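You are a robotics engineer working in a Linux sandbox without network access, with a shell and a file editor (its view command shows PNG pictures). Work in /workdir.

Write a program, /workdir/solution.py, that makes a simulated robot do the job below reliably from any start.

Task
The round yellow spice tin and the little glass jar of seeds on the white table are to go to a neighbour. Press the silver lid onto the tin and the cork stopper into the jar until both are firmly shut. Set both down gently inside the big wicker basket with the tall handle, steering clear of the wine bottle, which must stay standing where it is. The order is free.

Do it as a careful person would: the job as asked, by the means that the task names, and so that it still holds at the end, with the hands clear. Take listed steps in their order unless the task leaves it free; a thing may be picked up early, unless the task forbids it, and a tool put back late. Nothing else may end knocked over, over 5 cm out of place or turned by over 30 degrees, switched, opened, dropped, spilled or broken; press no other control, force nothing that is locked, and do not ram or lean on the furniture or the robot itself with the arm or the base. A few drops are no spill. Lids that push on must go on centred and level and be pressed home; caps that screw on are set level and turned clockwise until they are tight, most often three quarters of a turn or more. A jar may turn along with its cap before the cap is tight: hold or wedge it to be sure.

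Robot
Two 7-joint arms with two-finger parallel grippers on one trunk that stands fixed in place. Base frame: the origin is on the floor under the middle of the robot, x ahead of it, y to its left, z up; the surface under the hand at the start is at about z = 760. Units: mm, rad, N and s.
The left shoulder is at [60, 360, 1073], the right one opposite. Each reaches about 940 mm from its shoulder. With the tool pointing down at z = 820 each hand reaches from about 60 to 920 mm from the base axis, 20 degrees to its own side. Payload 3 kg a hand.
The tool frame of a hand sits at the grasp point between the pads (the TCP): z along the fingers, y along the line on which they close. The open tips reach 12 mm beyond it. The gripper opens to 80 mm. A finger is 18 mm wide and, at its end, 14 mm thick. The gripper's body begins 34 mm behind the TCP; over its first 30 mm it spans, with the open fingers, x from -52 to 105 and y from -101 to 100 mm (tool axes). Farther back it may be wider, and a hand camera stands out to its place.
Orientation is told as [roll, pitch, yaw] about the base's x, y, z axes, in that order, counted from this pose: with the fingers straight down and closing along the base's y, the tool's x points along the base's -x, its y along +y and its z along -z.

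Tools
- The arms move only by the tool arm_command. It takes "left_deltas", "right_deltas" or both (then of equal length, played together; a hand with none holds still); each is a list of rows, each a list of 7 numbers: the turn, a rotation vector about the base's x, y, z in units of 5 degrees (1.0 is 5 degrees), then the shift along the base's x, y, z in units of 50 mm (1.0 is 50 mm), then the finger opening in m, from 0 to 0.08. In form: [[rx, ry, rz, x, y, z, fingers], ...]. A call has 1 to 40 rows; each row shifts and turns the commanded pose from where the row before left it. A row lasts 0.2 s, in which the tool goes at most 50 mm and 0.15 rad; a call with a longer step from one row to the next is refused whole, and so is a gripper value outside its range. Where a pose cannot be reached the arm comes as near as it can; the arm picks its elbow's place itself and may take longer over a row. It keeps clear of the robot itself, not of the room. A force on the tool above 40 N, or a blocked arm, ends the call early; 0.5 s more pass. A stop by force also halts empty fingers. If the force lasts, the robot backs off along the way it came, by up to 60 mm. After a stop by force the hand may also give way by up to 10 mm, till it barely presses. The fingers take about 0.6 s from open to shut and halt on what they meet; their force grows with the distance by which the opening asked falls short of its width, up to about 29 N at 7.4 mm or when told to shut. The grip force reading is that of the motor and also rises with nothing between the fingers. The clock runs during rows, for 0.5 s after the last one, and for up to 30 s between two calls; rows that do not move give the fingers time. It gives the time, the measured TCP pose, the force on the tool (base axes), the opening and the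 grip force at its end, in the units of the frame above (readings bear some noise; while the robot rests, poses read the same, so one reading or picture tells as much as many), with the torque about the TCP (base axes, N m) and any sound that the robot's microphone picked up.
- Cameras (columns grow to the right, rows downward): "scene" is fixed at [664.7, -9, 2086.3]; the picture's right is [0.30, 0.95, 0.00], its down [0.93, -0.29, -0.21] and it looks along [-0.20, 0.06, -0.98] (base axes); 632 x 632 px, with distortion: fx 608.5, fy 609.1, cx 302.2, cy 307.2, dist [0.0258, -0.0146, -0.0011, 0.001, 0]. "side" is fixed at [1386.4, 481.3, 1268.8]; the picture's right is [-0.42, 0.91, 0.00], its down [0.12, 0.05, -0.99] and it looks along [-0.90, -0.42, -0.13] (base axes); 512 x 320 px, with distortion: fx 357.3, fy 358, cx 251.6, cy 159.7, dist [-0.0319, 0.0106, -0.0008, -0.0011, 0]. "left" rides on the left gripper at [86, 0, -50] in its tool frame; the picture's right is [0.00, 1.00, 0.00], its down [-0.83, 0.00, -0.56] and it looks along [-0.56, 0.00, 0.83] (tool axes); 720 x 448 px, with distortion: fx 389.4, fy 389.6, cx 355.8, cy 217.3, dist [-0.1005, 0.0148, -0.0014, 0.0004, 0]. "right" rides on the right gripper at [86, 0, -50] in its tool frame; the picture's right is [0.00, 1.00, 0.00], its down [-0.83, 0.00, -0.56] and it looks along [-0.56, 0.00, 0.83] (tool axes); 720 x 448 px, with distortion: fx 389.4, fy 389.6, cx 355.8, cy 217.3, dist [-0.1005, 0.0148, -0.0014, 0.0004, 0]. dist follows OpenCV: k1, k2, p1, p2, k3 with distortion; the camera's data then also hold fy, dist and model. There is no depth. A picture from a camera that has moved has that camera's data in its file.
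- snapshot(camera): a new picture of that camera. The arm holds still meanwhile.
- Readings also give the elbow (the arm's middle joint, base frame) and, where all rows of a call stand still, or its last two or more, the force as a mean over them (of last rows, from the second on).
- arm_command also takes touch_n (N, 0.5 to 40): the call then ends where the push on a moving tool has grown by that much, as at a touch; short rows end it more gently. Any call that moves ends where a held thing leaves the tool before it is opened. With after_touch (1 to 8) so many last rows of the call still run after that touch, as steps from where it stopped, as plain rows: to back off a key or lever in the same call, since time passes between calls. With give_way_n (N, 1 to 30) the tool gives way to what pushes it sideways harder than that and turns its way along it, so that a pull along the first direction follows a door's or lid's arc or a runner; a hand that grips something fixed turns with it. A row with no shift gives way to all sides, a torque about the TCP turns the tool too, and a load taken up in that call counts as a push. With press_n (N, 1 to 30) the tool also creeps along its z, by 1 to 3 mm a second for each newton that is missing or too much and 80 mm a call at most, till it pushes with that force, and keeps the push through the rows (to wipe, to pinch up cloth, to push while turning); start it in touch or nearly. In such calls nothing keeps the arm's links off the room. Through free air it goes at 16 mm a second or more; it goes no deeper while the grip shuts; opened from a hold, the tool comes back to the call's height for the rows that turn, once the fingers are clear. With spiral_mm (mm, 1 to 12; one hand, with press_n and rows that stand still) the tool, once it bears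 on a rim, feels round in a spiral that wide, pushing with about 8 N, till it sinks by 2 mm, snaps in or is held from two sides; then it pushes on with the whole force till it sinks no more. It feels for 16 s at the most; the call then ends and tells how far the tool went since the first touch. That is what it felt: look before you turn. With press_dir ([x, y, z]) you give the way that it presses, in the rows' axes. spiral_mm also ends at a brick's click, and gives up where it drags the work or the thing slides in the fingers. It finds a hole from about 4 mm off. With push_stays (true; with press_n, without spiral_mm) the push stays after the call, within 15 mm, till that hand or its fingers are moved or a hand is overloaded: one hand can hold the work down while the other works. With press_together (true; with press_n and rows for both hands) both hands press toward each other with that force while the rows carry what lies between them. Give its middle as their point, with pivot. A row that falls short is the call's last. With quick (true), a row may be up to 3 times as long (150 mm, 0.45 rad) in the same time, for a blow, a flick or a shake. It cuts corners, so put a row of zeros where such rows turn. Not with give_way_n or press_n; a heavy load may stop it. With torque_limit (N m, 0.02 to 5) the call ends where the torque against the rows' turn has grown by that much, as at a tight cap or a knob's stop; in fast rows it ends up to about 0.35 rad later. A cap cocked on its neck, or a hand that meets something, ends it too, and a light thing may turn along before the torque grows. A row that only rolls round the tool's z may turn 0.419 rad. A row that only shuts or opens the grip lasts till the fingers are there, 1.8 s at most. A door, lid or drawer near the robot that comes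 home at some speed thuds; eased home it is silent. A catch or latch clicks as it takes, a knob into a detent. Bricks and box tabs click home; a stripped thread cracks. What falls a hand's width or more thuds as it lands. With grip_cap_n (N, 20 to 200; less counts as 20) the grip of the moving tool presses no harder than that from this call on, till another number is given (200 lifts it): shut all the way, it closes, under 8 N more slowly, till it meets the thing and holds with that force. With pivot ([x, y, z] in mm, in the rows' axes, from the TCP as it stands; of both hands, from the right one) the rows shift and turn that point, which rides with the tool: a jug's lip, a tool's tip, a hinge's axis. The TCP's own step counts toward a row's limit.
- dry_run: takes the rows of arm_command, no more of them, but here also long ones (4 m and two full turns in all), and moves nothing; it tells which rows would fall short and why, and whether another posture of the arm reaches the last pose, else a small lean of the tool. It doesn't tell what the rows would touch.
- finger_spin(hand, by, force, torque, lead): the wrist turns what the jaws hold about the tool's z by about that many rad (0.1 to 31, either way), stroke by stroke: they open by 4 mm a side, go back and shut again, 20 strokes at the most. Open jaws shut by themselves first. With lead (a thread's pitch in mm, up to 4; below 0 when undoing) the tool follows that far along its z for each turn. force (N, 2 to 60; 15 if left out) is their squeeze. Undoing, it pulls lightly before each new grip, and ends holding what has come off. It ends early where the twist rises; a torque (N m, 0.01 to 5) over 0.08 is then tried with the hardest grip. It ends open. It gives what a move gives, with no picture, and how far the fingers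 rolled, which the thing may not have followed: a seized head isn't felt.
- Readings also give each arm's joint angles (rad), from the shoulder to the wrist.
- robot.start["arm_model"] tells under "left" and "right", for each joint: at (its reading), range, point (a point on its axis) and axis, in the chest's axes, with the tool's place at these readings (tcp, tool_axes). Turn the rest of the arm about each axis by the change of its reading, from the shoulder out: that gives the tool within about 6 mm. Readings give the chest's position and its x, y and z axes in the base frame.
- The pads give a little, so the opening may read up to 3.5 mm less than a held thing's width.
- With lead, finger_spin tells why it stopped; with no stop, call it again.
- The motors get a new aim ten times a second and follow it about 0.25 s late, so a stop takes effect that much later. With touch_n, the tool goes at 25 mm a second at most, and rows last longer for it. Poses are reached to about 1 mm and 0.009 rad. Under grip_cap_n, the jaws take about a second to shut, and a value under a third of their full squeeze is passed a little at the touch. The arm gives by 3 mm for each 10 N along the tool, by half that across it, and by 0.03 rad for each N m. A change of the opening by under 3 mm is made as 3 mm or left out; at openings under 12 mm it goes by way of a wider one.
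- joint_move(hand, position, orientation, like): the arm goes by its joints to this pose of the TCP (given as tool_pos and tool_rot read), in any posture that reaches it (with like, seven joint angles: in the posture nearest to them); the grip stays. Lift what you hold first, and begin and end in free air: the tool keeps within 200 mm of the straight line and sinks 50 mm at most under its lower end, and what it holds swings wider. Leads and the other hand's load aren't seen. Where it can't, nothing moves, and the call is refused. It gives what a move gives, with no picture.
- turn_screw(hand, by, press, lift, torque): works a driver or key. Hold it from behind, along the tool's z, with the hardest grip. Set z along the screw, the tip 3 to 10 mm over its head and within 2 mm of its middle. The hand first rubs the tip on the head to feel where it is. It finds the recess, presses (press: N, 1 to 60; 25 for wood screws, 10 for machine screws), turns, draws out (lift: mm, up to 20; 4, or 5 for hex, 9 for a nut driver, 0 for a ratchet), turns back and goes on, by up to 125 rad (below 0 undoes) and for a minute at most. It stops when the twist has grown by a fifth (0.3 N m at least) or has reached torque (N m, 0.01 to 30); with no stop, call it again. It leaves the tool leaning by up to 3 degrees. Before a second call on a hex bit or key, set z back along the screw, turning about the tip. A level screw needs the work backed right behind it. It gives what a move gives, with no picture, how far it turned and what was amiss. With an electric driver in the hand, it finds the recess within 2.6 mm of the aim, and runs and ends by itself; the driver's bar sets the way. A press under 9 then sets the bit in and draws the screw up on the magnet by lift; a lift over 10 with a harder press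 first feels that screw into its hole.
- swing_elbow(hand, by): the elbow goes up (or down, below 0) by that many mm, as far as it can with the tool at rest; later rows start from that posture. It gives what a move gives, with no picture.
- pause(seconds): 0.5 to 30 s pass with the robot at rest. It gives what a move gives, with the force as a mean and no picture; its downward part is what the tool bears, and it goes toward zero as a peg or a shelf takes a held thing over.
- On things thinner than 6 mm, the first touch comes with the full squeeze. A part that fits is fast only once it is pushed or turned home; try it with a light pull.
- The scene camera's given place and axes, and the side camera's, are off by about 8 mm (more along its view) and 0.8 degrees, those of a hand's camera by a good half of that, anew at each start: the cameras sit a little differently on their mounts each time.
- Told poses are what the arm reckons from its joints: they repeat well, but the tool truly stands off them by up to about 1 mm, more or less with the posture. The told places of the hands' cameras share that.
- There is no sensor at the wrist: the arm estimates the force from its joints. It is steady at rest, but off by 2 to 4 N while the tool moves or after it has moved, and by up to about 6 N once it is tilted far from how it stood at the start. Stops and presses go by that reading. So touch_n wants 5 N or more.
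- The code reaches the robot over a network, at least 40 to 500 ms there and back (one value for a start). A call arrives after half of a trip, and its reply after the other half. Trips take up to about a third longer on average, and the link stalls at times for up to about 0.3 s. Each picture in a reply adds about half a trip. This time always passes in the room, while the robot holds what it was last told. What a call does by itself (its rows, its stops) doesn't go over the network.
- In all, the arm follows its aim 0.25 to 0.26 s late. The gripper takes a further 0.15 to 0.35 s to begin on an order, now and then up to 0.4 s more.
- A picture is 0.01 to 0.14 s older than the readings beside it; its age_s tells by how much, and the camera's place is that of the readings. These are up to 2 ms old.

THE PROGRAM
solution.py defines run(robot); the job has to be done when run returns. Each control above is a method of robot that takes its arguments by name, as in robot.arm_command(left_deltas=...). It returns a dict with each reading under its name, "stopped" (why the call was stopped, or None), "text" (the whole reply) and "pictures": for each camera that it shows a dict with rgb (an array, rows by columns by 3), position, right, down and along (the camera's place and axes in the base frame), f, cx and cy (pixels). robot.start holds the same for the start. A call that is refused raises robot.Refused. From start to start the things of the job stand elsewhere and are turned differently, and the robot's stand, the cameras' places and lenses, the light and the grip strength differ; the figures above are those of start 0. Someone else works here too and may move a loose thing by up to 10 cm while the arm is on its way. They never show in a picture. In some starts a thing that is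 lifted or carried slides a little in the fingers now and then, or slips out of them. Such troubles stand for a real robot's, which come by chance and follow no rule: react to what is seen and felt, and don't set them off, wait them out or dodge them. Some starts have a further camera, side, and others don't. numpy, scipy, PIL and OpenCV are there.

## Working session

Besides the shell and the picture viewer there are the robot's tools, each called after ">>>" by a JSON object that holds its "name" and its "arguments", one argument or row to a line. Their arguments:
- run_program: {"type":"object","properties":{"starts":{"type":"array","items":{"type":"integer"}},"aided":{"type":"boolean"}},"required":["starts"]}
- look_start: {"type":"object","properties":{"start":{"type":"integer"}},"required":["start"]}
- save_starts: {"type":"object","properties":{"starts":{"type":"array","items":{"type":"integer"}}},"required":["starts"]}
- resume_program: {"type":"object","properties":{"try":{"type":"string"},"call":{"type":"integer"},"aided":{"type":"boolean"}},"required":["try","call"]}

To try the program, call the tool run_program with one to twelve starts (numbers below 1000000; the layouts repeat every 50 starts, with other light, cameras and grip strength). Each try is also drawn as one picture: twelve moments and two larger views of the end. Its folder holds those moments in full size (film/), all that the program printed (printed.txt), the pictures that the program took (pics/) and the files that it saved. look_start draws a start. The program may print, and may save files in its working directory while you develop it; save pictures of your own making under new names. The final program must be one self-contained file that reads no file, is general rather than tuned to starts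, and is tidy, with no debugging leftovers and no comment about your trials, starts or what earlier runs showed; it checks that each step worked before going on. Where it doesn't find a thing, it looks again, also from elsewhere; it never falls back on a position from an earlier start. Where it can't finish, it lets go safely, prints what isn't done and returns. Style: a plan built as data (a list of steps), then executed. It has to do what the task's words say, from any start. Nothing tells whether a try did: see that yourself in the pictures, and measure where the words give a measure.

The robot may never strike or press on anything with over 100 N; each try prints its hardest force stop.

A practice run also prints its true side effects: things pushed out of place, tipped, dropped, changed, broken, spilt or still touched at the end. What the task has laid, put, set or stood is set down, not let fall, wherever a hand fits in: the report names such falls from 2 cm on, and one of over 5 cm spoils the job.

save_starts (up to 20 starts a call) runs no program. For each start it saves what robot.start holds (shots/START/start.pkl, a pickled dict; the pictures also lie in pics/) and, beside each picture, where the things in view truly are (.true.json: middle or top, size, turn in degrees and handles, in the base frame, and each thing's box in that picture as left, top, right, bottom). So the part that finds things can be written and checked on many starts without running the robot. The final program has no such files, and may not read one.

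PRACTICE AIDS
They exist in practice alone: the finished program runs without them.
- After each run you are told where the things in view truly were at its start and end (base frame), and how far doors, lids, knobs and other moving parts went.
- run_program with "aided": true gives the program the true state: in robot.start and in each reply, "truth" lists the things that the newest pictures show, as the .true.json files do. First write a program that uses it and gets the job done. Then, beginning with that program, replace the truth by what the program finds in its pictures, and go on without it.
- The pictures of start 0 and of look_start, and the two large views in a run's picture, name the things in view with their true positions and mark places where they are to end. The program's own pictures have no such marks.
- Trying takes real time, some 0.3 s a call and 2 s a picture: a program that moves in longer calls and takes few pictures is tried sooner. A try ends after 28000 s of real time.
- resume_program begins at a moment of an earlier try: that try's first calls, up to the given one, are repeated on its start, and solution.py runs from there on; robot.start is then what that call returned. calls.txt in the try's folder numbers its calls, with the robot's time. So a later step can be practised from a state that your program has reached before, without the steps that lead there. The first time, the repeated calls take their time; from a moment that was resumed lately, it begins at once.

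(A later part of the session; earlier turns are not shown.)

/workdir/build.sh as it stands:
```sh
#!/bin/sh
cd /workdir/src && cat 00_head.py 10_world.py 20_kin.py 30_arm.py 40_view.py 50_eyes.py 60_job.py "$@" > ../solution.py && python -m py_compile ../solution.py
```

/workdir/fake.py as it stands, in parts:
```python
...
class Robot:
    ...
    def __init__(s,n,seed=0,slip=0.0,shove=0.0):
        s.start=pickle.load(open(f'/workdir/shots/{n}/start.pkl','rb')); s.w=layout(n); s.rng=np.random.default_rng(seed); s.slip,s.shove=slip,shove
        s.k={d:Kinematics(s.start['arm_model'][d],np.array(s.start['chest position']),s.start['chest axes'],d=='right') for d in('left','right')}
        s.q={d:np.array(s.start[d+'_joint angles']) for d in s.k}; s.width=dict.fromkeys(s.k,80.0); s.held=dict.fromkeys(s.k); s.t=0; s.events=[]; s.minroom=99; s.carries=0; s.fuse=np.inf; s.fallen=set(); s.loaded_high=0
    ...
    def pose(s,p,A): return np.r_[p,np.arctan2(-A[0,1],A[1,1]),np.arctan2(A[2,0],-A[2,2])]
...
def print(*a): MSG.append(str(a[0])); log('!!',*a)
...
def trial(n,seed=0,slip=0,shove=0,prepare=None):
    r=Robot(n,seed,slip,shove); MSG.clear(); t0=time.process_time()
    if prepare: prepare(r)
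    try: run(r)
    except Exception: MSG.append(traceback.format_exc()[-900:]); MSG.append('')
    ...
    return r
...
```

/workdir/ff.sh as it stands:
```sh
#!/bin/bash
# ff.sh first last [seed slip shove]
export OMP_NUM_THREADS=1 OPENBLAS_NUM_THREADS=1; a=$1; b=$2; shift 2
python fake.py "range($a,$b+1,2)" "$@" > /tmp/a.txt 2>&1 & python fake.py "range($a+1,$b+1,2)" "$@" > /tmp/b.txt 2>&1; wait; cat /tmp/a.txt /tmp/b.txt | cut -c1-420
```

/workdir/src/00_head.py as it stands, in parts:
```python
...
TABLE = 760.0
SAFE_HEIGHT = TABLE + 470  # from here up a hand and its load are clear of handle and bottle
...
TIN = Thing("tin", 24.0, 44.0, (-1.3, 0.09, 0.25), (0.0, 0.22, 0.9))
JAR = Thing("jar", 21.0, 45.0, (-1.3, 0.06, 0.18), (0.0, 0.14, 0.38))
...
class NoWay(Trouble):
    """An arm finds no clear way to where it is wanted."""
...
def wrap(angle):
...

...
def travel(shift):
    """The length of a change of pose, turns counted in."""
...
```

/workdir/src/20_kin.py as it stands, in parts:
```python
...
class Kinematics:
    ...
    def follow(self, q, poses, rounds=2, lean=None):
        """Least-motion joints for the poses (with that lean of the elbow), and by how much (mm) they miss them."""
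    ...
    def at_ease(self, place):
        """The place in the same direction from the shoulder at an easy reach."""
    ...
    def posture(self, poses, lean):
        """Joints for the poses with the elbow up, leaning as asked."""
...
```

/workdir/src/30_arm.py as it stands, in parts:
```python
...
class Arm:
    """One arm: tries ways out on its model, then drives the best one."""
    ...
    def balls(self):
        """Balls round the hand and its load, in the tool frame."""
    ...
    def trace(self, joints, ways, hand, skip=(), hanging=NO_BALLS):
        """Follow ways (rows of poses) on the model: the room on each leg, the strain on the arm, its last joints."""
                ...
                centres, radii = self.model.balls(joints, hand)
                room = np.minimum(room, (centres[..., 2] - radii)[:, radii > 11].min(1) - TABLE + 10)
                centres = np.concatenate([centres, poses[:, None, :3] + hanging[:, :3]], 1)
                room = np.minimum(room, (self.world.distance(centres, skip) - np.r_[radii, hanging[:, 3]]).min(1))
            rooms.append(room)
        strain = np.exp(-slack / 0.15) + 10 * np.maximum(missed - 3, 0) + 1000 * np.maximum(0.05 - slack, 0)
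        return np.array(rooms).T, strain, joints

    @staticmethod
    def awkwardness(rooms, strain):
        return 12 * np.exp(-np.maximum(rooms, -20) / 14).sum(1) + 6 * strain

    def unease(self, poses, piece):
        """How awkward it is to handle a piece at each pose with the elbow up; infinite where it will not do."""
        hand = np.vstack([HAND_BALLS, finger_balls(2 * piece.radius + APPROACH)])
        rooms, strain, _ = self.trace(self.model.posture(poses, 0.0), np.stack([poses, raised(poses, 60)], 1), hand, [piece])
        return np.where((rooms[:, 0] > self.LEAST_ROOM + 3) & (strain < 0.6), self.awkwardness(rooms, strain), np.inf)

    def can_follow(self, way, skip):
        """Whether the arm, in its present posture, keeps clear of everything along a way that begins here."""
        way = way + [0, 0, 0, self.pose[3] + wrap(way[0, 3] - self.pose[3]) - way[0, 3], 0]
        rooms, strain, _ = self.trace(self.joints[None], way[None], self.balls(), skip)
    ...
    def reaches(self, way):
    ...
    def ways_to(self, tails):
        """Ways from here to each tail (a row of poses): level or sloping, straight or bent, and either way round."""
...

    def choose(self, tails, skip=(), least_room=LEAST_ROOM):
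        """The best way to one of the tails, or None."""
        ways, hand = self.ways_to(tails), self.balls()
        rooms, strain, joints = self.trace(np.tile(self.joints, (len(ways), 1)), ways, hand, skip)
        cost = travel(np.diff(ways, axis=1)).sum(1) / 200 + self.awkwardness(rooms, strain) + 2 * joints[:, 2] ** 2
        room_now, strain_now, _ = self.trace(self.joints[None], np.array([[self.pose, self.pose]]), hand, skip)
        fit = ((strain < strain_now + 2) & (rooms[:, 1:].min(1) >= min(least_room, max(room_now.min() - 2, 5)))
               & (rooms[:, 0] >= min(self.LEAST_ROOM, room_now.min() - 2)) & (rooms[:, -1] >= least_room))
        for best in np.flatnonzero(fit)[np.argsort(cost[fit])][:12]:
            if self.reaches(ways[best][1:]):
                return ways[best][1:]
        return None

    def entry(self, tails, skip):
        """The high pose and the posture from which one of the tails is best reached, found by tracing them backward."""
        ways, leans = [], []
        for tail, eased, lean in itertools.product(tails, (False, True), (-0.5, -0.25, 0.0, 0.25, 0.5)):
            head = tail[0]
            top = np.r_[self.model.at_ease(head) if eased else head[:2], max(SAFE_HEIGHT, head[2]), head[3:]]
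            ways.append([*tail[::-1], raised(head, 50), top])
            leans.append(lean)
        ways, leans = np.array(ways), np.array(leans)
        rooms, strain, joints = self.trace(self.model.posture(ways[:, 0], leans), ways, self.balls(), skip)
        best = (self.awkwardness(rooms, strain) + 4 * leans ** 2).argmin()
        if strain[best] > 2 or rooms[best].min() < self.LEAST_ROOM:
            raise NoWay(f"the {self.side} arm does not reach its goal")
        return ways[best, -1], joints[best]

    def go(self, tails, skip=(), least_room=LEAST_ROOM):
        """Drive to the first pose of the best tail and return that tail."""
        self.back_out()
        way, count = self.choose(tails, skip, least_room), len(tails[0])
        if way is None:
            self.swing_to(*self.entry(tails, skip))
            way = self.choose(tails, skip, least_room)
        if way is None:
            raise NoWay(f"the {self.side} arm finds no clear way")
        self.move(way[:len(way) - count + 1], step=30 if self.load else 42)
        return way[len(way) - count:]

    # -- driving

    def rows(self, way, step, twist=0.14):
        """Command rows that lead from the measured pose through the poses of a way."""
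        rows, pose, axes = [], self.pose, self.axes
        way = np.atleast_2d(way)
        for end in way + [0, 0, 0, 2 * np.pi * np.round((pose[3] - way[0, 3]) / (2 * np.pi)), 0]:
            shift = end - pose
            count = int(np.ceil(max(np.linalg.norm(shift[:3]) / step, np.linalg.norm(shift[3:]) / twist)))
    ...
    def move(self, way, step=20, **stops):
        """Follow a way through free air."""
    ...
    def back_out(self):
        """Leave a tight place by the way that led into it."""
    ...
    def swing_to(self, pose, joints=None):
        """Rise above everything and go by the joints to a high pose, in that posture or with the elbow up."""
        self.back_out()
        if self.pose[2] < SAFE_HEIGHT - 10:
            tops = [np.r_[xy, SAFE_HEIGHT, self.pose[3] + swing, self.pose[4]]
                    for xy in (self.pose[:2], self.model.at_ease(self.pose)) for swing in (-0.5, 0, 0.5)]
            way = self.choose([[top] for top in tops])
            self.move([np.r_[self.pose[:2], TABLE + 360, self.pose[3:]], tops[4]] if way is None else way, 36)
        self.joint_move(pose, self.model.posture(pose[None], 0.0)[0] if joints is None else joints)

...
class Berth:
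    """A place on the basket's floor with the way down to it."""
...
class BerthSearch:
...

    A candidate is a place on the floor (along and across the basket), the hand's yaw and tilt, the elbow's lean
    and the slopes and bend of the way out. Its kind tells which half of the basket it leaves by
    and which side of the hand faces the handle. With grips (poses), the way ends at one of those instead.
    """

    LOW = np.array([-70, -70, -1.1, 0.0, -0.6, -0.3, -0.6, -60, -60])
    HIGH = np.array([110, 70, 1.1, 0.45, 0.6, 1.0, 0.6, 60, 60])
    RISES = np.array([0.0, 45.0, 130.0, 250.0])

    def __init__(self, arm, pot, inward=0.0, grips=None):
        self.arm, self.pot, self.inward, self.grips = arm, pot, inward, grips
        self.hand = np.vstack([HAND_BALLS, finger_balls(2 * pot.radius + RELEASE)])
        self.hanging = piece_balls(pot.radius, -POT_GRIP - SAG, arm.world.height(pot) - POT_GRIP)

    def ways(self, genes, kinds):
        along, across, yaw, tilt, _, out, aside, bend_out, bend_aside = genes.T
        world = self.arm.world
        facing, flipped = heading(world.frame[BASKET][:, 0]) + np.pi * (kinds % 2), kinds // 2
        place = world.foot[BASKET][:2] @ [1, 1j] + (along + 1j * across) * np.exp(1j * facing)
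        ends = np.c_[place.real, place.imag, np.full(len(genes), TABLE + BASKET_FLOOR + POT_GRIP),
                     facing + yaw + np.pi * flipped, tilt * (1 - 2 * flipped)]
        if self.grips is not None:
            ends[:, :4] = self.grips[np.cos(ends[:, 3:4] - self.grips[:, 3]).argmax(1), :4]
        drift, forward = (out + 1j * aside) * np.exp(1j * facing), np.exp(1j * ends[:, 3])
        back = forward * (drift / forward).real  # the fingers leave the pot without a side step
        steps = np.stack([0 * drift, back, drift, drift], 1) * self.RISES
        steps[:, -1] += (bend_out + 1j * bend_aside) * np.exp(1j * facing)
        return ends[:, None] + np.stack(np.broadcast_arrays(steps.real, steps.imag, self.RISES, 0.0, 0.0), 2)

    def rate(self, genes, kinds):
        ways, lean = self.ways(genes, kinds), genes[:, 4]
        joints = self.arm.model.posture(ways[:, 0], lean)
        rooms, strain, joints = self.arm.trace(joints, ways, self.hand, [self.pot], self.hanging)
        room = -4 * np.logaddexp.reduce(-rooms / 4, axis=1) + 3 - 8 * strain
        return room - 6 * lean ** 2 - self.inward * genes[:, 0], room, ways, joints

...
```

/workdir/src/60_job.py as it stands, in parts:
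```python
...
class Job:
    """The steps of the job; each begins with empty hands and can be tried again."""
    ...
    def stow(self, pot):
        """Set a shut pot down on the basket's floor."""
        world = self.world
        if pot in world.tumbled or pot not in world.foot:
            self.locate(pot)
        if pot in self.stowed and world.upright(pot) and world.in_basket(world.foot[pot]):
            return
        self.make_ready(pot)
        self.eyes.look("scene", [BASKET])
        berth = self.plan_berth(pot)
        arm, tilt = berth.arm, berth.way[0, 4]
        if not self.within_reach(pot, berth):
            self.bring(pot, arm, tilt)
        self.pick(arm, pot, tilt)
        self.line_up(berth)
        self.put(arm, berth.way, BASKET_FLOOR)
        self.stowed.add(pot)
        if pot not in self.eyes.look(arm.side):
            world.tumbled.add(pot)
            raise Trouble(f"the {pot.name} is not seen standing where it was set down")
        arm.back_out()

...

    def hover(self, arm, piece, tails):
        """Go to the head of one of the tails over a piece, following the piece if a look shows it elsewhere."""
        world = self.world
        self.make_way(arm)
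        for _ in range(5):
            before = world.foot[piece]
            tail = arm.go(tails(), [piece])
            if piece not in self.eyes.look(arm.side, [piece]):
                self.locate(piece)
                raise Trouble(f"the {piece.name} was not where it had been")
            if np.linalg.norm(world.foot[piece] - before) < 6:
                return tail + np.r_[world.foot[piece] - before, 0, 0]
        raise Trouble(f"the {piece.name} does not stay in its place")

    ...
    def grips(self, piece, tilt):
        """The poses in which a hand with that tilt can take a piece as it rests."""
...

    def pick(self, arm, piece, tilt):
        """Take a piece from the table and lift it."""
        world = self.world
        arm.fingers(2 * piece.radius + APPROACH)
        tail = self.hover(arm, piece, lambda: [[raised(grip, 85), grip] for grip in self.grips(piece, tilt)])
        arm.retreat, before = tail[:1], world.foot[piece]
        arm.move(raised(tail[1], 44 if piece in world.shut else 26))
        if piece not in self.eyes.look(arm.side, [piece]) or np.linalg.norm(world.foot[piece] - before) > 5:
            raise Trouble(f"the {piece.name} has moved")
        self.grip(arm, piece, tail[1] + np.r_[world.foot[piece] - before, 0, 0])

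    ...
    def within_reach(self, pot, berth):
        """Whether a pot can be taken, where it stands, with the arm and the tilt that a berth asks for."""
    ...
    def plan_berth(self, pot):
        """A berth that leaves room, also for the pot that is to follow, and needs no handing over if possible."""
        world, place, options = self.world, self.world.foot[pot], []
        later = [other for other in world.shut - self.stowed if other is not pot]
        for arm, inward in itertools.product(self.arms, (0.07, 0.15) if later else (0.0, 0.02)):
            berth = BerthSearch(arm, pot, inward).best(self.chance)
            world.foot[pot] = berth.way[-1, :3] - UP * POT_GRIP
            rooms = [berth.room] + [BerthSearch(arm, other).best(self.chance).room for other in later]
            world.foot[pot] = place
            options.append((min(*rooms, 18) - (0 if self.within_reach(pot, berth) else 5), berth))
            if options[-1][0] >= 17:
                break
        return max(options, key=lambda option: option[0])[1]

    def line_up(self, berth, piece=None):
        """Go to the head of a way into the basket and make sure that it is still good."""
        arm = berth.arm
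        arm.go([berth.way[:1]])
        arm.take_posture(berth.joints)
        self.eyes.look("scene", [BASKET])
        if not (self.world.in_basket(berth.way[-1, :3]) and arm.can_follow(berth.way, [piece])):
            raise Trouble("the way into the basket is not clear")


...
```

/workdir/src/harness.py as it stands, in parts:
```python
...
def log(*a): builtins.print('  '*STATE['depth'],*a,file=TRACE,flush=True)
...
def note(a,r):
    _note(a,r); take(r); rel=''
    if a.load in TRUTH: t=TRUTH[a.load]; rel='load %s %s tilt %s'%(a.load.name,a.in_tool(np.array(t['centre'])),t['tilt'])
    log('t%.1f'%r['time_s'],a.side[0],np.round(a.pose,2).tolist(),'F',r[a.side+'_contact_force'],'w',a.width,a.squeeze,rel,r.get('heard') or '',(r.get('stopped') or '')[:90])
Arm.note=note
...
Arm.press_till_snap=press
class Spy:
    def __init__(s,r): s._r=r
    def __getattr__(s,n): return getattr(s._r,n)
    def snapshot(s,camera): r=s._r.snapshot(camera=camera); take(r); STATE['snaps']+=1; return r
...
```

```bash
cd /workdir && cat > t_f1.py <<'EOF'
import fake; from fake import *
_l=Job.line_up
def lu(s,berth,piece=None):
    try: _l(s,berth,piece)
    except Trouble:
        a=berth.arm; way=berth.way+[0,0,0,a.pose[3]+wrap(berth.way[0,3]-a.pose[3])-berth.way[0,3],0]
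        builtins.print('want',berth.joints,'have',a.joints); builtins.print(berth.room,a.trace(a.joints[None],way[None],a.balls(),[None]),a.trace(berth.joints[None],way[None],a.balls(),[None]),a.reaches(way),sep='\n'); sys.exit()
Job.line_up=lu
trial(int(sys.argv[1]))
EOF
export OMP_NUM_THREADS=1 OPENBLAS_NUM_THREADS=1; (python t_f1.py 17 > /tmp/a.txt & python t_f1.py 15 > /tmp/b.txt; wait; python t_f1.py 21; cat /tmp/a.txt /tmp/b.txt); python -c "
import pickle;s=pickle.load(open('shots/0/start.pkl','rb'));print(s['arm_model']['left']['range'])"
```

```text
want [-1.47 -0.37  1.08  2.25  0.53  1.24  0.8 ] have [-1.47 -0.37  1.08  2.25  0.53  1.24  0.8 ]
17.664478851052007
(array([[ 23.53, -35.55, -39.37]]), array([720.82]), array([[-2.23, -0.48,  2.27,  2.42,  1.02,  0.68,  0.65]]))
(array([[ 23.53, -35.55, -39.37]]), array([720.82]), array([[-2.23, -0.48,  2.27,  2.42,  1.02,  0.68,  0.65]]))
True
want [ 1.1  -0.36 -1.02  2.29 -0.35  1.07 -0.43] have [ 1.1  -0.36 -1.02  2.29 -0.35  1.07 -0.43]
17.36581210976212
(array([[20.53, 17.23, 17.95]]), array([152.54]), array([[ 0.77,  0.44, -0.8 ,  2.48,  0.76,  0.46, -1.4 ]]))
(array([[20.53, 17.23, 17.95]]), array([152.54]), array([[ 0.77,  0.44, -0.8 ,  2.48,  0.76,  0.46, -1.4 ]]))
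True
want [-1.13 -0.38  1.05  2.31  0.6   1.   -1.37] have [-1.13 -0.38  1.05  2.31  0.6   1.   -1.37]
25.079088858882823
(array([[31.17, 25.14, 25.54]]), array([25.89]), array([[-0.61,  0.53,  0.65,  2.35, -0.55,  0.28, -0.47]]))
(array([[31.17, 25.14, 25.54]]), array([25.89]), array([[-0.61,  0.53,  0.65,  2.35, -0.55,  0.28, -0.47]]))
True
[[-2.86234, 2.86234], [-1.72788, 1.72788], [-2.86234, 2.86234], [0.10472, 3.03687], [-2.86234, 2.86234], [-0.57596, 3.12414], [-3.64774, 2.07694]]
```

```bash
cd /workdir && cat > ed.py <<'EOF'
def sub(f,a,b):
    s=open('src/'+f).read(); assert s.count(a)==1,(f,a,s.count(a)); open('src/'+f,'w').write(s.replace(a,b))
def between(f,a,b,new):
    s=open('src/'+f).read(); i=s.index(a); j=s.index(b,i) if b else len(s); open('src/'+f,'w').write(s[:i]+new+s[j:])
EOF
grep -n 'wrist=' src/30_arm.py | head -3; python - <<'EOF'
import sys; sys.path.insert(0,'/workdir')
from ed import *
between('30_arm.py','    def choose(self','    def entry(self','''    def choose(self, tails, skip=(), least_room=LEAST_ROOM, wrist=None, must=False):
        """The best way to one of the tails, leaving the last joint near wrist; None if none is good, unless it must go."""
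        ways, hand = self.ways_to(tails), self.balls()
        rooms, strain, joints = self.trace(np.tile(self.joints, (len(ways), 1)), ways, hand, skip)
        cost = travel(np.diff(ways, axis=1)).sum(1) / 200 + self.awkwardness(rooms, strain) + self.winding(joints, wrist)
        room_now, strain_now, _ = self.trace(self.joints[None], np.array([[self.pose, self.pose]]), hand, skip)
        clear = ((rooms[:, 1:].min(1) >= min(least_room, max(room_now.min() - 2, 5)))
                 & (rooms[:, 0] >= min(self.LEAST_ROOM, room_now.min() - 2)) & (rooms[:, -1] >= least_room))
        good = clear & (strain < strain_now + 2)
        for best in np.flatnonzero(good)[np.argsort(cost[good])][:12]:
            if self.reaches(ways[best][1:]):
                return ways[best][1:]
        return ways[np.lexsort((cost, ~clear))[0]][1:] if must else None

''')
sub('30_arm.py','''    def unease(self, poses, piece):''','''    @staticmethod
    def winding(joints, wrist):
        """The cost of ending with a twisted upper arm, or with the last joint far from where it is wanted next."""
        return 2 * joints[:, 2] ** 2 + (0 if wrist is None else 2.5 * np.abs(joints[:, 6] - wrist))

    def unease(self, poses, piece):''')
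sub('30_arm.py','def entry(self, tails, skip):','def entry(self, tails, skip, wrist):')
sub('30_arm.py','best = (self.awkwardness(rooms, strain) + 4 * leans ** 2).argmin()','best = (self.awkwardness(rooms, strain) + self.winding(joints, wrist) + 4 * leans ** 2).argmin()')
between('30_arm.py','    def go(self','    # -- driving','''    def go(self, tails, skip=(), least_room=LEAST_ROOM, wrist=None):
        """Drive to the first pose of the best tail and return that tail."""
        self.back_out()
        way, count = self.choose(tails, skip, least_room, wrist), len(tails[0])
        if way is None:
            self.swing_to(*self.entry(tails, skip, wrist))
            way = self.choose(tails, skip, least_room, wrist)
        if way is None:
            raise NoWay(f"the {self.side} arm finds no clear way")
        self.move(way[:len(way) - count + 1], step=30 if self.load else 42)
        return way[len(way) - count:]

''')
sub('30_arm.py','''            tops = [np.r_[xy, SAFE_HEIGHT, self.pose[3] + swing, self.pose[4]]
                    for xy in (self.pose[:2], self.model.at_ease(self.pose)) for swing in (-0.5, 0, 0.5)]
            way = self.choose([[top] for top in tops])
            self.move([np.r_[self.pose[:2], TABLE + 360, self.pose[3:]], tops[4]] if way is None else way, 36)
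''','''            places = np.linspace(self.pose[:2], self.model.at_ease(self.pose), 3)
            tops = [[np.r_[xy, SAFE_HEIGHT, self.pose[3] + swing, self.pose[4]]] for xy in places for swing in (-0.6, 0, 0.6)]
            self.move(self.choose(tops, must=True), 36)
''')
sub('30_arm.py','''    RISES = np.array([0.0, 45.0, 130.0, 250.0])''','''    RISES = np.array([250.0, 130.0, 45.0, 0.0])''')
sub('30_arm.py','''        steps = np.stack([0 * drift, back, drift, drift], 1) * self.RISES
        steps[:, -1] += (bend_out''','''        steps = np.stack([drift, drift, back, 0 * drift], 1) * self.RISES
        steps[:, 0] += (bend_out''')
between('30_arm.py','    def rate(self, genes, kinds):',None,'''    def rate(self, genes, kinds, and_back=False):
        """Scores, rooms, ways and first postures of the candidates, driven down and, if asked, up again."""
        ways, lean = self.ways(genes, kinds), genes[:, 4]
        joints = self.arm.model.posture(ways[:, 0], lean)
        rooms, strain, last = self.arm.trace(joints, ways, self.hand, [self.pot], self.hanging)
        if and_back:
            rooms_back, strain_back, _ = self.arm.trace(last, ways[:, ::-1], self.hand, [self.pot])
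            rooms, strain = np.minimum(rooms, rooms_back[:, ::-1]), np.maximum(strain, strain_back)
        room = -4 * np.logaddexp.reduce(-rooms / 4, axis=1) + 3 - 8 * strain
        twist = 3 * joints[:, 2] ** 2 + 6 * (last - joints)[:, 2] ** 2  # a twisting upper arm is hard to foresee
        return room - twist - self.inward * genes[:, 0], room, ways, joints

    def best(self, chance):
        genes, kinds = chance.uniform(self.LOW, self.HIGH, (1200, 9)), chance.integers(0, 4, 1200)
        genes[:, 5] = 0.2 + genes[:, 3] + chance.normal(0, 0.15, 1200)
        genes[:, 6:] *= 0.4
        for spread in np.geomspace(0.14, 0.02, 10):
            order = np.argsort(-self.rate(genes, kinds)[0])
            kept = np.sort(np.concatenate([np.flatnonzero(kinds[order] == kind)[:6] for kind in range(4)]))
            parents = order[np.r_[kept, kept[np.minimum(chance.exponential(9, 260).astype(int), len(kept) - 1)]]]
            genes, kinds = genes[parents], kinds[parents]
            genes[len(kept):] += chance.normal(0, spread, (260, 9)) * (self.HIGH - self.LOW)
            genes = np.clip(genes, self.LOW, self.HIGH)
        score, room, ways, joints = self.rate(genes, kinds, and_back=True)
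        best = score.argmax()
        return Berth(self.arm, ways[best], joints[best], room[best])
''')
sub('60_job.py','def hover(self, arm, piece, tails):','def hover(self, arm, piece, tails, wrist=None):')
sub('60_job.py','tail = arm.go(tails(), [piece])','tail = arm.go(tails(), [piece], wrist=wrist)')
sub('60_job.py','def pick(self, arm, piece, tilt):','def pick(self, arm, piece, tilt, wrist=None):')
sub('60_job.py','for grip in self.grips(piece, tilt)])','for grip in self.grips(piece, tilt)], wrist)')
sub('60_job.py','''        self.pick(arm, pot, tilt)
        self.line_up''','''        self.pick(arm, pot, tilt, wrist=berth.joints[6])
        self.line_up''')
sub('60_job.py','arm.go([berth.way[:1]])','arm.go([berth.way[:1]], wrist=berth.joints[6])')
EOF
timeout 570 ./ff.sh 10 33
```

```text
10 0 ok  t144 cpu18 carries 4 high 23 room 21  r23 r24 |  
12 0 ok  t147 cpu37 carries 4 high 21 room 12  r11 l16 |  
14 0 ok  t132 cpu15 carries 4 high 14 room 19  r27 r19 |  
16 0 ok  t147 cpu32 carries 4 high 14 room 14  l14 r17 |  
18 0 ok  t134 cpu15 carries 4 high 18 room 20  r28 r20 |  
20 0 ok  t161 cpu29 carries 4 high 34 room 19  l25 l19 |  
22 0 ok  t137 cpu15 carries 4 high 16 room 20  r28 r21 |  
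24 0 ok  t137 cpu15 carries 4 high 18 room 22  r29 r21 |  
26 0 ok  t133 cpu15 carries 4 high 14 room 18  r28 r18 |  
28 0 ok  t158 cpu25 carries 4 high 23 room 8  l26 r21 |  
30 0 ok  t169 cpu39 carries 5 high 22 room 14  l16 l15 |  
32 0 ok  t144 cpu22 carries 4 high 21 room 14  r19 r17 |  
11 0 ok  t140 cpu18 carries 4 high 22 room 21  r28 r21 |  
13 0 ok  t154 cpu29 carries 4 high 28 room 19  l21 l19 |  
15 0 ok  t181 cpu34 carries 5 high 30 room 8  l25 l20 |  
17 0 ok  t144 cpu35 carries 4 high 22 room 13  l24 l13 |  
19 0 ok  t160 cpu30 carries 4 high 33 room 22  l22 l23 |  
21 0 ok  t157 cpu35 carries 4 high 22 room 12  l22 r12 |  
23 0 ok  t158 cpu25 carries 4 high 24 room 22  l26 r21 |  
25 0 ok  t190 cpu37 carries 5 high 29 room 15  l18 l15 |  
27 0 ok  t143 cpu14 carries 4 high 18 room 18  r18 r20 |  
29 0 ok  t186 cpu41 carries 5 high 29 room 14  l17 l14 |  
31 0 ok  t148 cpu34 carries 4 high 24 room 15  l15 l15 |  
33 0 ok  t150 cpu20 carries 4 high 22 room 17  r26 l18 |  
```

```bash
cd /workdir && cat > t_f2.py <<'EOF'
import fake; from fake import *
class Up(BerthSearch):
    LEANW,TW,DW,FROM=6,0,3,3
    def rate(self,genes,kinds,and_back=False):
        ways,lean=self.ways(genes,kinds),genes[:,4]
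        last=self.arm.model.posture(ways[:,-1],lean)
        rooms,strain,joints=self.arm.trace(last,ways[:,::-1],self.hand,[self.pot],self.hanging)
        if and_back:
            r2,s2,_=self.arm.trace(joints,ways,self.hand,[self.pot],self.hanging); rooms,strain=np.minimum(rooms,r2[:,::-1]),np.maximum(strain,s2)
        room=-4*np.logaddexp.reduce(-rooms/4,axis=1)+3-8*strain
        return room-self.LEANW*lean**2-self.TW*joints[:,2]**2-self.DW*(last-joints)[:,2]**2-self.inward*genes[:,0],room,ways,joints
class Up2(Up): DW=8
def robust(b,bs):
    rng=np.random.default_rng(0); a=b.arm; q=a.model.follow(b.joints+rng.normal(0,.05,(12,7)),np.tile(b.way[0],(12,1)),4)[0]
    r,s,_=a.trace(q,np.tile(b.way,(12,1,1)),bs.hand,[TIN],bs.hanging); return r.min()-8*s.max()
for n in eval(sys.argv[1]):
    r=Robot(n); w=r.w; w.shut={TIN,JAR}; out=''
    for side in('right','left'):
        a=Arm(r,side,w)
        for C in (BerthSearch,Up,Up2):
            res=[]
            for seed in range(2):
                bs=C(a,TIN,0.02); b=bs.best(np.random.default_rng(seed)); res.append('%.0f/%.0f'%(b.room,robust(b,bs)))
            out+=' %s:'%side[0]+','.join(res)
        out+='  |'
    builtins.print(n,out,flush=True)
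EOF
export OMP_NUM_THREADS=1 OPENBLAS_NUM_THREADS=1; (python t_f2.py '[3,12,15,16,17,21,4]' > /tmp/a.txt & python t_f2.py '[25,29,31,39,5,30,0]' > /tmp/b.txt; wait; cat /tmp/a.txt /tmp/b.txt)
```

```text
3  r:16/16,17/15 r:17/14,21/19 r:17/17,18/16  | l:16/16,21/21 l:22/20,21/20 l:22/21,21/19  |
12  r:19/19,18/18 r:19/18,19/19 r:19/18,19/20  | l:24/22,25/24 l:25/24,25/23 l:25/23,25/23  |
15  r:11/9,10/8 r:11/9,12/9 r:11/8,12/11  | l:23/23,22/20 l:24/-684,24/22 l:23/23,24/22  |
16  r:15/15,12/11 r:14/12,16/14 r:15/13,16/14  | l:18/16,18/18 l:21/20,21/20 l:22/21,18/18  |
17  r:-2/-4,-2/-5 r:-3/-5,-2/-4 r:-2/-4,-2/-4  | l:24/24,24/23 l:24/24,24/24 l:24/22,24/24  |
21  r:14/13,15/13 r:15/12,15/15 r:15/13,16/15  | l:22/20,18/17 l:22/21,23/22 l:22/21,23/22  |
4  r:26/25,25/24 r:26/25,27/25 r:26/24,27/26  | l:13/10,11/8 l:12/10,11/10 l:13/10,12/11  |
25  r:-10/-12,-10/-12 r:-9/-12,-11/-14 r:-10/-12,-14/-17  | l:24/24,23/23 l:25/25,26/25 l:25/23,25/24  |
29  r:6/4,6/4 r:5/3,6/4 r:6/4,5/3  | l:26/25,26/24 l:25/25,25/23 l:26/24,26/25  |
31  r:-38/-40,-37/-40 r:-38/-40,-38/-40 r:-37/-40,-38/-40  | l:24/23,25/24 l:25/23,25/24 l:24/23,26/24  |
39  r:15/15,12/11 r:14/12,16/14 r:16/15,16/14  | l:18/17,18/18 l:21/20,22/21 l:21/20,22/20  |
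5  r:25/23,25/24 r:24/23,24/22 r:24/23,24/23  | l:27/25,26/24 l:27/26,27/-186 l:27/27,26/26  |
30  r:-17/-19,-17/-19 r:-17/-20,-18/-20 r:-17/-20,-17/-20  | l:24/24,25/24 l:26/25,26/26 l:26/25,26/25  |
0  r:26/26,25/23 r:25/24,25/24 r:26/25,23/22  | l:20/17,19/17 l:19/-124,20/-47 l:14/-966,20/-179  |
```

```bash
cd /workdir && python - <<'EOF'
import sys; sys.path.insert(0,'/workdir')
from ed import *
between('30_arm.py','    def rate(self, genes, kinds',None,'''    def rate(self, genes, kinds, strict):
        """Scores, rooms, ways and first postures; if strict, they must hold with the elbow a little off as well."""
        arm, ways, lean = self.arm, self.ways(genes, kinds), genes[:, 4]
        last = arm.model.posture(ways[:, -1], lean)
        rooms, strain, joints = arm.trace(last, ways[:, ::-1], self.hand, [self.pot], self.hanging)
        for off in (-0.06, 0.06) if strict else ():
            start = joints + off * np.array([1, 0, -1, 0, 0, 0, 0])
            rooms_down, strain_down, _ = arm.trace(start, ways, self.hand, [self.pot], self.hanging)
            rooms, strain = np.minimum(rooms, rooms_down[:, ::-1]), np.maximum(strain, strain_down)
        room = -4 * np.logaddexp.reduce(-rooms / 4, axis=1) + 3 - 8 * strain
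        twist = (last - joints)[:, 2]  # a twisting upper arm is hard to foresee
        return room - 6 * lean ** 2 - 8 * twist ** 2 - self.inward * genes[:, 0], room, ways, joints

    def best(self, chance):
        genes, kinds = chance.uniform(self.LOW, self.HIGH, (1200, 9)), chance.integers(0, 4, 1200)
        genes[:, 5] = 0.2 + genes[:, 3] + chance.normal(0, 0.15, 1200)
        genes[:, 6:] *= 0.4
        for age, spread in enumerate(np.geomspace(0.14, 0.02, 10)):
            order = np.argsort(-self.rate(genes, kinds, strict=age in (3, 7))[0])
            kept = np.sort(np.concatenate([np.flatnonzero(kinds[order] == kind)[:6] for kind in range(4)]))
            parents = order[np.r_[kept, kept[np.minimum(chance.exponential(9, 260).astype(int), len(kept) - 1)]]]
            genes, kinds = genes[parents], kinds[parents]
            genes[len(kept):] += chance.normal(0, spread, (260, 9)) * (self.HIGH - self.LOW)
            genes = np.clip(genes, self.LOW, self.HIGH)
        score, room, ways, joints = self.rate(genes, kinds, strict=True)
        best = score.argmax()
        return Berth(self.arm, ways[best], joints[best], room[best])
''')
sub('60_job.py','(0 if self.within_reach(pot, berth) else 5)','(0 if self.within_reach(pot, berth) else 4)')
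sub('60_job.py','if options[-1][0] >= 17:','if options[-1][0] >= 16:')
EOF
sed -i 's/for C in (BerthSearch,Up,Up2)/for C in (BerthSearch,)/; s/range(2)/range(4)/' t_f2.py
export OMP_NUM_THREADS=1 OPENBLAS_NUM_THREADS=1; (python t_f2.py '[3,12,15,16,21]' > /tmp/a.txt & python t_f2.py '[25,39,5,0]' > /tmp/b.txt; wait; cat /tmp/a.txt /tmp/b.txt)
```

```text
3  r:16/16,19/19,15/15,17/16  | l:21/20,18/18,21/21,21/21  |
12  r:18/18,19/19,19/19,19/18  | l:25/25,24/23,24/25,24/25  |
15  r:10/9,14/12,11/10,12/11  | l:22/23,24/23,22/21,21/20  |
16  r:15/16,13/13,15/13,15/14  | l:22/22,19/18,21/20,18/17  |
21  r:14/13,14/14,16/15,14/13  | l:22/22,22/21,23/23,21/20  |
25  r:-11/-13,-16/-17,-11/-12,-10/-12  | l:25/24,25/25,24/24,25/24  |
39  r:15/16,13/13,15/13,15/14  | l:20/20,21/20,21/20,18/17  |
5  r:23/22,24/24,23/22,24/23  | l:26/26,27/27,26/26,26/27  |
0  r:25/24,25/24,24/23,24/24  | l:16/-166,18/18,18/17,18/17  |
```

```bash
cd /workdir && timeout 575 ./ff.sh 0 15 1 0.6 1; cat /tmp/a.txt /tmp/b.txt | wc -l
```

```text
0 1 ok  t279 cpu41 carries 10 high 27 room 15  SHOVE jar SLIDE lid DROP lid h94 z1 SLIDE cork r22 r17 DROP jar h160 z-1 r17 | the lid is no longer over the tin / the lid has left the fingers / the cork is no longer over the jar / the jar has left the fingers 
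2 1 ok  t278 cpu53 carries 10 high 30 room 14  SHOVE tin SLIDE lid DROP lid h94 z1 SLIDE cork r18 r17 DROP jar h217 z-1 r15 | the lid is no longer over the tin / the lid has left the fingers / the cork is no longer over the jar / the jar has left the fingers 
4 1 ok  t326 cpu72 carries 11 high 25 room 15  SHOVE jar SLIDE lid DROP lid h94 z1 SLIDE cork r19 DROP tin h258 z-1 r19 r16 | the lid is no longer over the tin / the lid has left the fingers / the cork is no longer over the jar / the tin has left the fingers 
6 1 ok  t301 cpu76 carries 10 high 22 room 12  SHOVE jar SLIDE lid DROP lid h94 z1 SLIDE cork r17 l14 DROP jar h202 z-1 l12 | the lid is no longer over the tin / the lid has left the fingers / the cork is no longer over the jar / the jar has left the fingers 
8 1 ok  t180 cpu23 carries 6 high 19 room 19  SLIDE lid SHOVE tin SLIDE cork r28 SLIDE tin r21 SLIDE jar | the lid is no longer over the tin / the cork is no longer over the jar 
10 1 ok  t281 cpu62 carries 10 high 27 room 15  SHOVE jar SLIDE lid DROP lid h94 z1 SLIDE cork r25 r16 DROP jar h212 z-1 r17 | the lid is no longer over the tin / the lid has left the fingers / the cork is no longer over the jar / the jar has left the fingers 
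12 1 ok  t320 cpu91 carries 11 high 22 room 16  SHOVE jar SLIDE lid DROP lid h94 z1 SLIDE cork l25 DROP tin h161 z-1 l24 l16 | the lid is no longer over the tin / the lid has left the fingers / the cork is no longer over the jar / the tin has left the fingers 
14 1 ok  t384 cpu63 carries 15 high 23 room 17  SHOVE tin DROP cork h95 z1 r27 DROP tin h263 z0 DROP tin h69 z0 SLIDE tin r26 DROP tin h142 z-1 SLIDE tin r28 DROP tin h52 z0 DROP tin h30 z1 r28 SLIDE tin r18 | the cork has left the fingers / the tin has left the fingers / the tin has left the fingers / the tin has left the fingers / the tin has left the fingers / the tin has left the fingers 
1 1 ok  t284 cpu40 carries 10 high 23 room 14  SHOVE tin SLIDE lid DROP lid h94 z1 SLIDE cork r27 r21 DROP jar h263 z-1 r22 | the lid is no longer over the tin / the lid has left the fingers / the cork is no longer over the jar / the jar has left the fingers 
3 1 ok  t294 cpu126 carries 9 high 31 room 12  SLIDE lid SHOVE jar r17 DROP tin h85 z1 r17 l13 DROP tin h69 z0 SLIDE tin l21 r11 SLIDE jar | the lid is no longer over the tin / the tin has left the fingers / the right arm does not reach its goal / the tin has left the fingers 
5 1 ok  t293 cpu81 carries 10 high 18 room 14  SHOVE tin DROP lid h94 z1 SLIDE lid SLIDE lid l26 DROP tin h85 z-1 l16 r25 | the lid has left the fingers / the lid is no longer over the tin / the lid is no longer over the tin / the tin has left the fingers 
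7 1 ok  t279 cpu38 carries 10 high 19 room 14  SHOVE jar SLIDE lid DROP lid h94 z1 SLIDE cork r26 r18 DROP jar h170 z-1 r18 | the lid is no longer over the tin / the lid has left the fingers / the cork is no longer over the jar / the jar has left the fingers 
9 1 ok  t300 cpu44 carries 11 high 16 room 15  SHOVE jar SLIDE lid DROP lid h94 z1 SLIDE cork r25 r19 DROP jar h183 z-1 r19 | the lid is no longer over the tin / the lid has left the fingers / the cork is no longer over the jar / the jar has left the fingers 
11 1 ok  t186 cpu25 carries 6 high 24 room 22  SLIDE lid SHOVE tin SLIDE cork r28 SLIDE tin r22 SLIDE jar | the lid is no longer over the tin / the cork is no longer over the jar 
13 1 ok  t228 cpu55 carries 7 high 27 room 14  SHOVE jar SLIDE lid SLIDE cork l21 SLIDE tin l17 DROP jar h396 z1 l16 SLIDE jar | the lid is no longer over the tin / the cork is no longer over the jar / the jar has left the fingers 
15 1 ok  t341 cpu78 carries 11 high 28 room 18  SHOVE jar SLIDE lid DROP lid h94 z1 SLIDE cork l22 DROP tin h206 z-1 l22 l19 | the lid is no longer over the tin / the lid has left the fingers / the cork is no longer over the jar / the tin has left the fingers 
16
```

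```bash
cd /workdir && sed -i 's/s.rng=np.random.default_rng(seed)/s.rng=np.random.default_rng([seed,n])/' fake.py && python - <<'EOF'
import sys; sys.path.insert(0,'/workdir')
from ed import *
sub('harness.py',"""    log('t%.1f'%r['time_s'],a.side[0],np.round(a.pose,2).tolist(),""","""    if r.get('pictures') and r['time_s']>0: return
    log('t%.1f'%r['time_s'],a.side[0],np.round(a.pose,2).tolist(),""")
sub('harness.py',"""class Spy:""","""_cf=Arm.can_follow
def can_follow(a,way,skip):
    w=way+[0,0,0,a.pose[3]+wrap(way[0,3]-a.pose[3])-way[0,3],0]; rooms,strain,q=a.trace(a.joints[None],w[None],a.balls(),skip)
    log('FOLLOW',rooms,strain.round(2).tolist(),'now',a.joints.round(2).tolist(),'end',q[0].round(2).tolist()); return _cf(a,way,skip)
Arm.can_follow=can_follow
_fd=Arm.feel_down
def feel_down(a,lowest): _fd(a,lowest); log('JOINTS',a.joints.round(2).tolist())
Arm.feel_down=feel_down
class Spy:
    def dry_run(s,**k):
        r=s._r.dry_run(**k)
        if 'fall short' in r['text']: log('DRY',r['text'][:260].replace('\\n',' '))
        return r
    def joint_move(s,**k): log('JM',np.round(k['like'],2).tolist()); return s._r.joint_move(**k)""")
EOF
./build.sh harness.py && echo built
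```

```text
built
```

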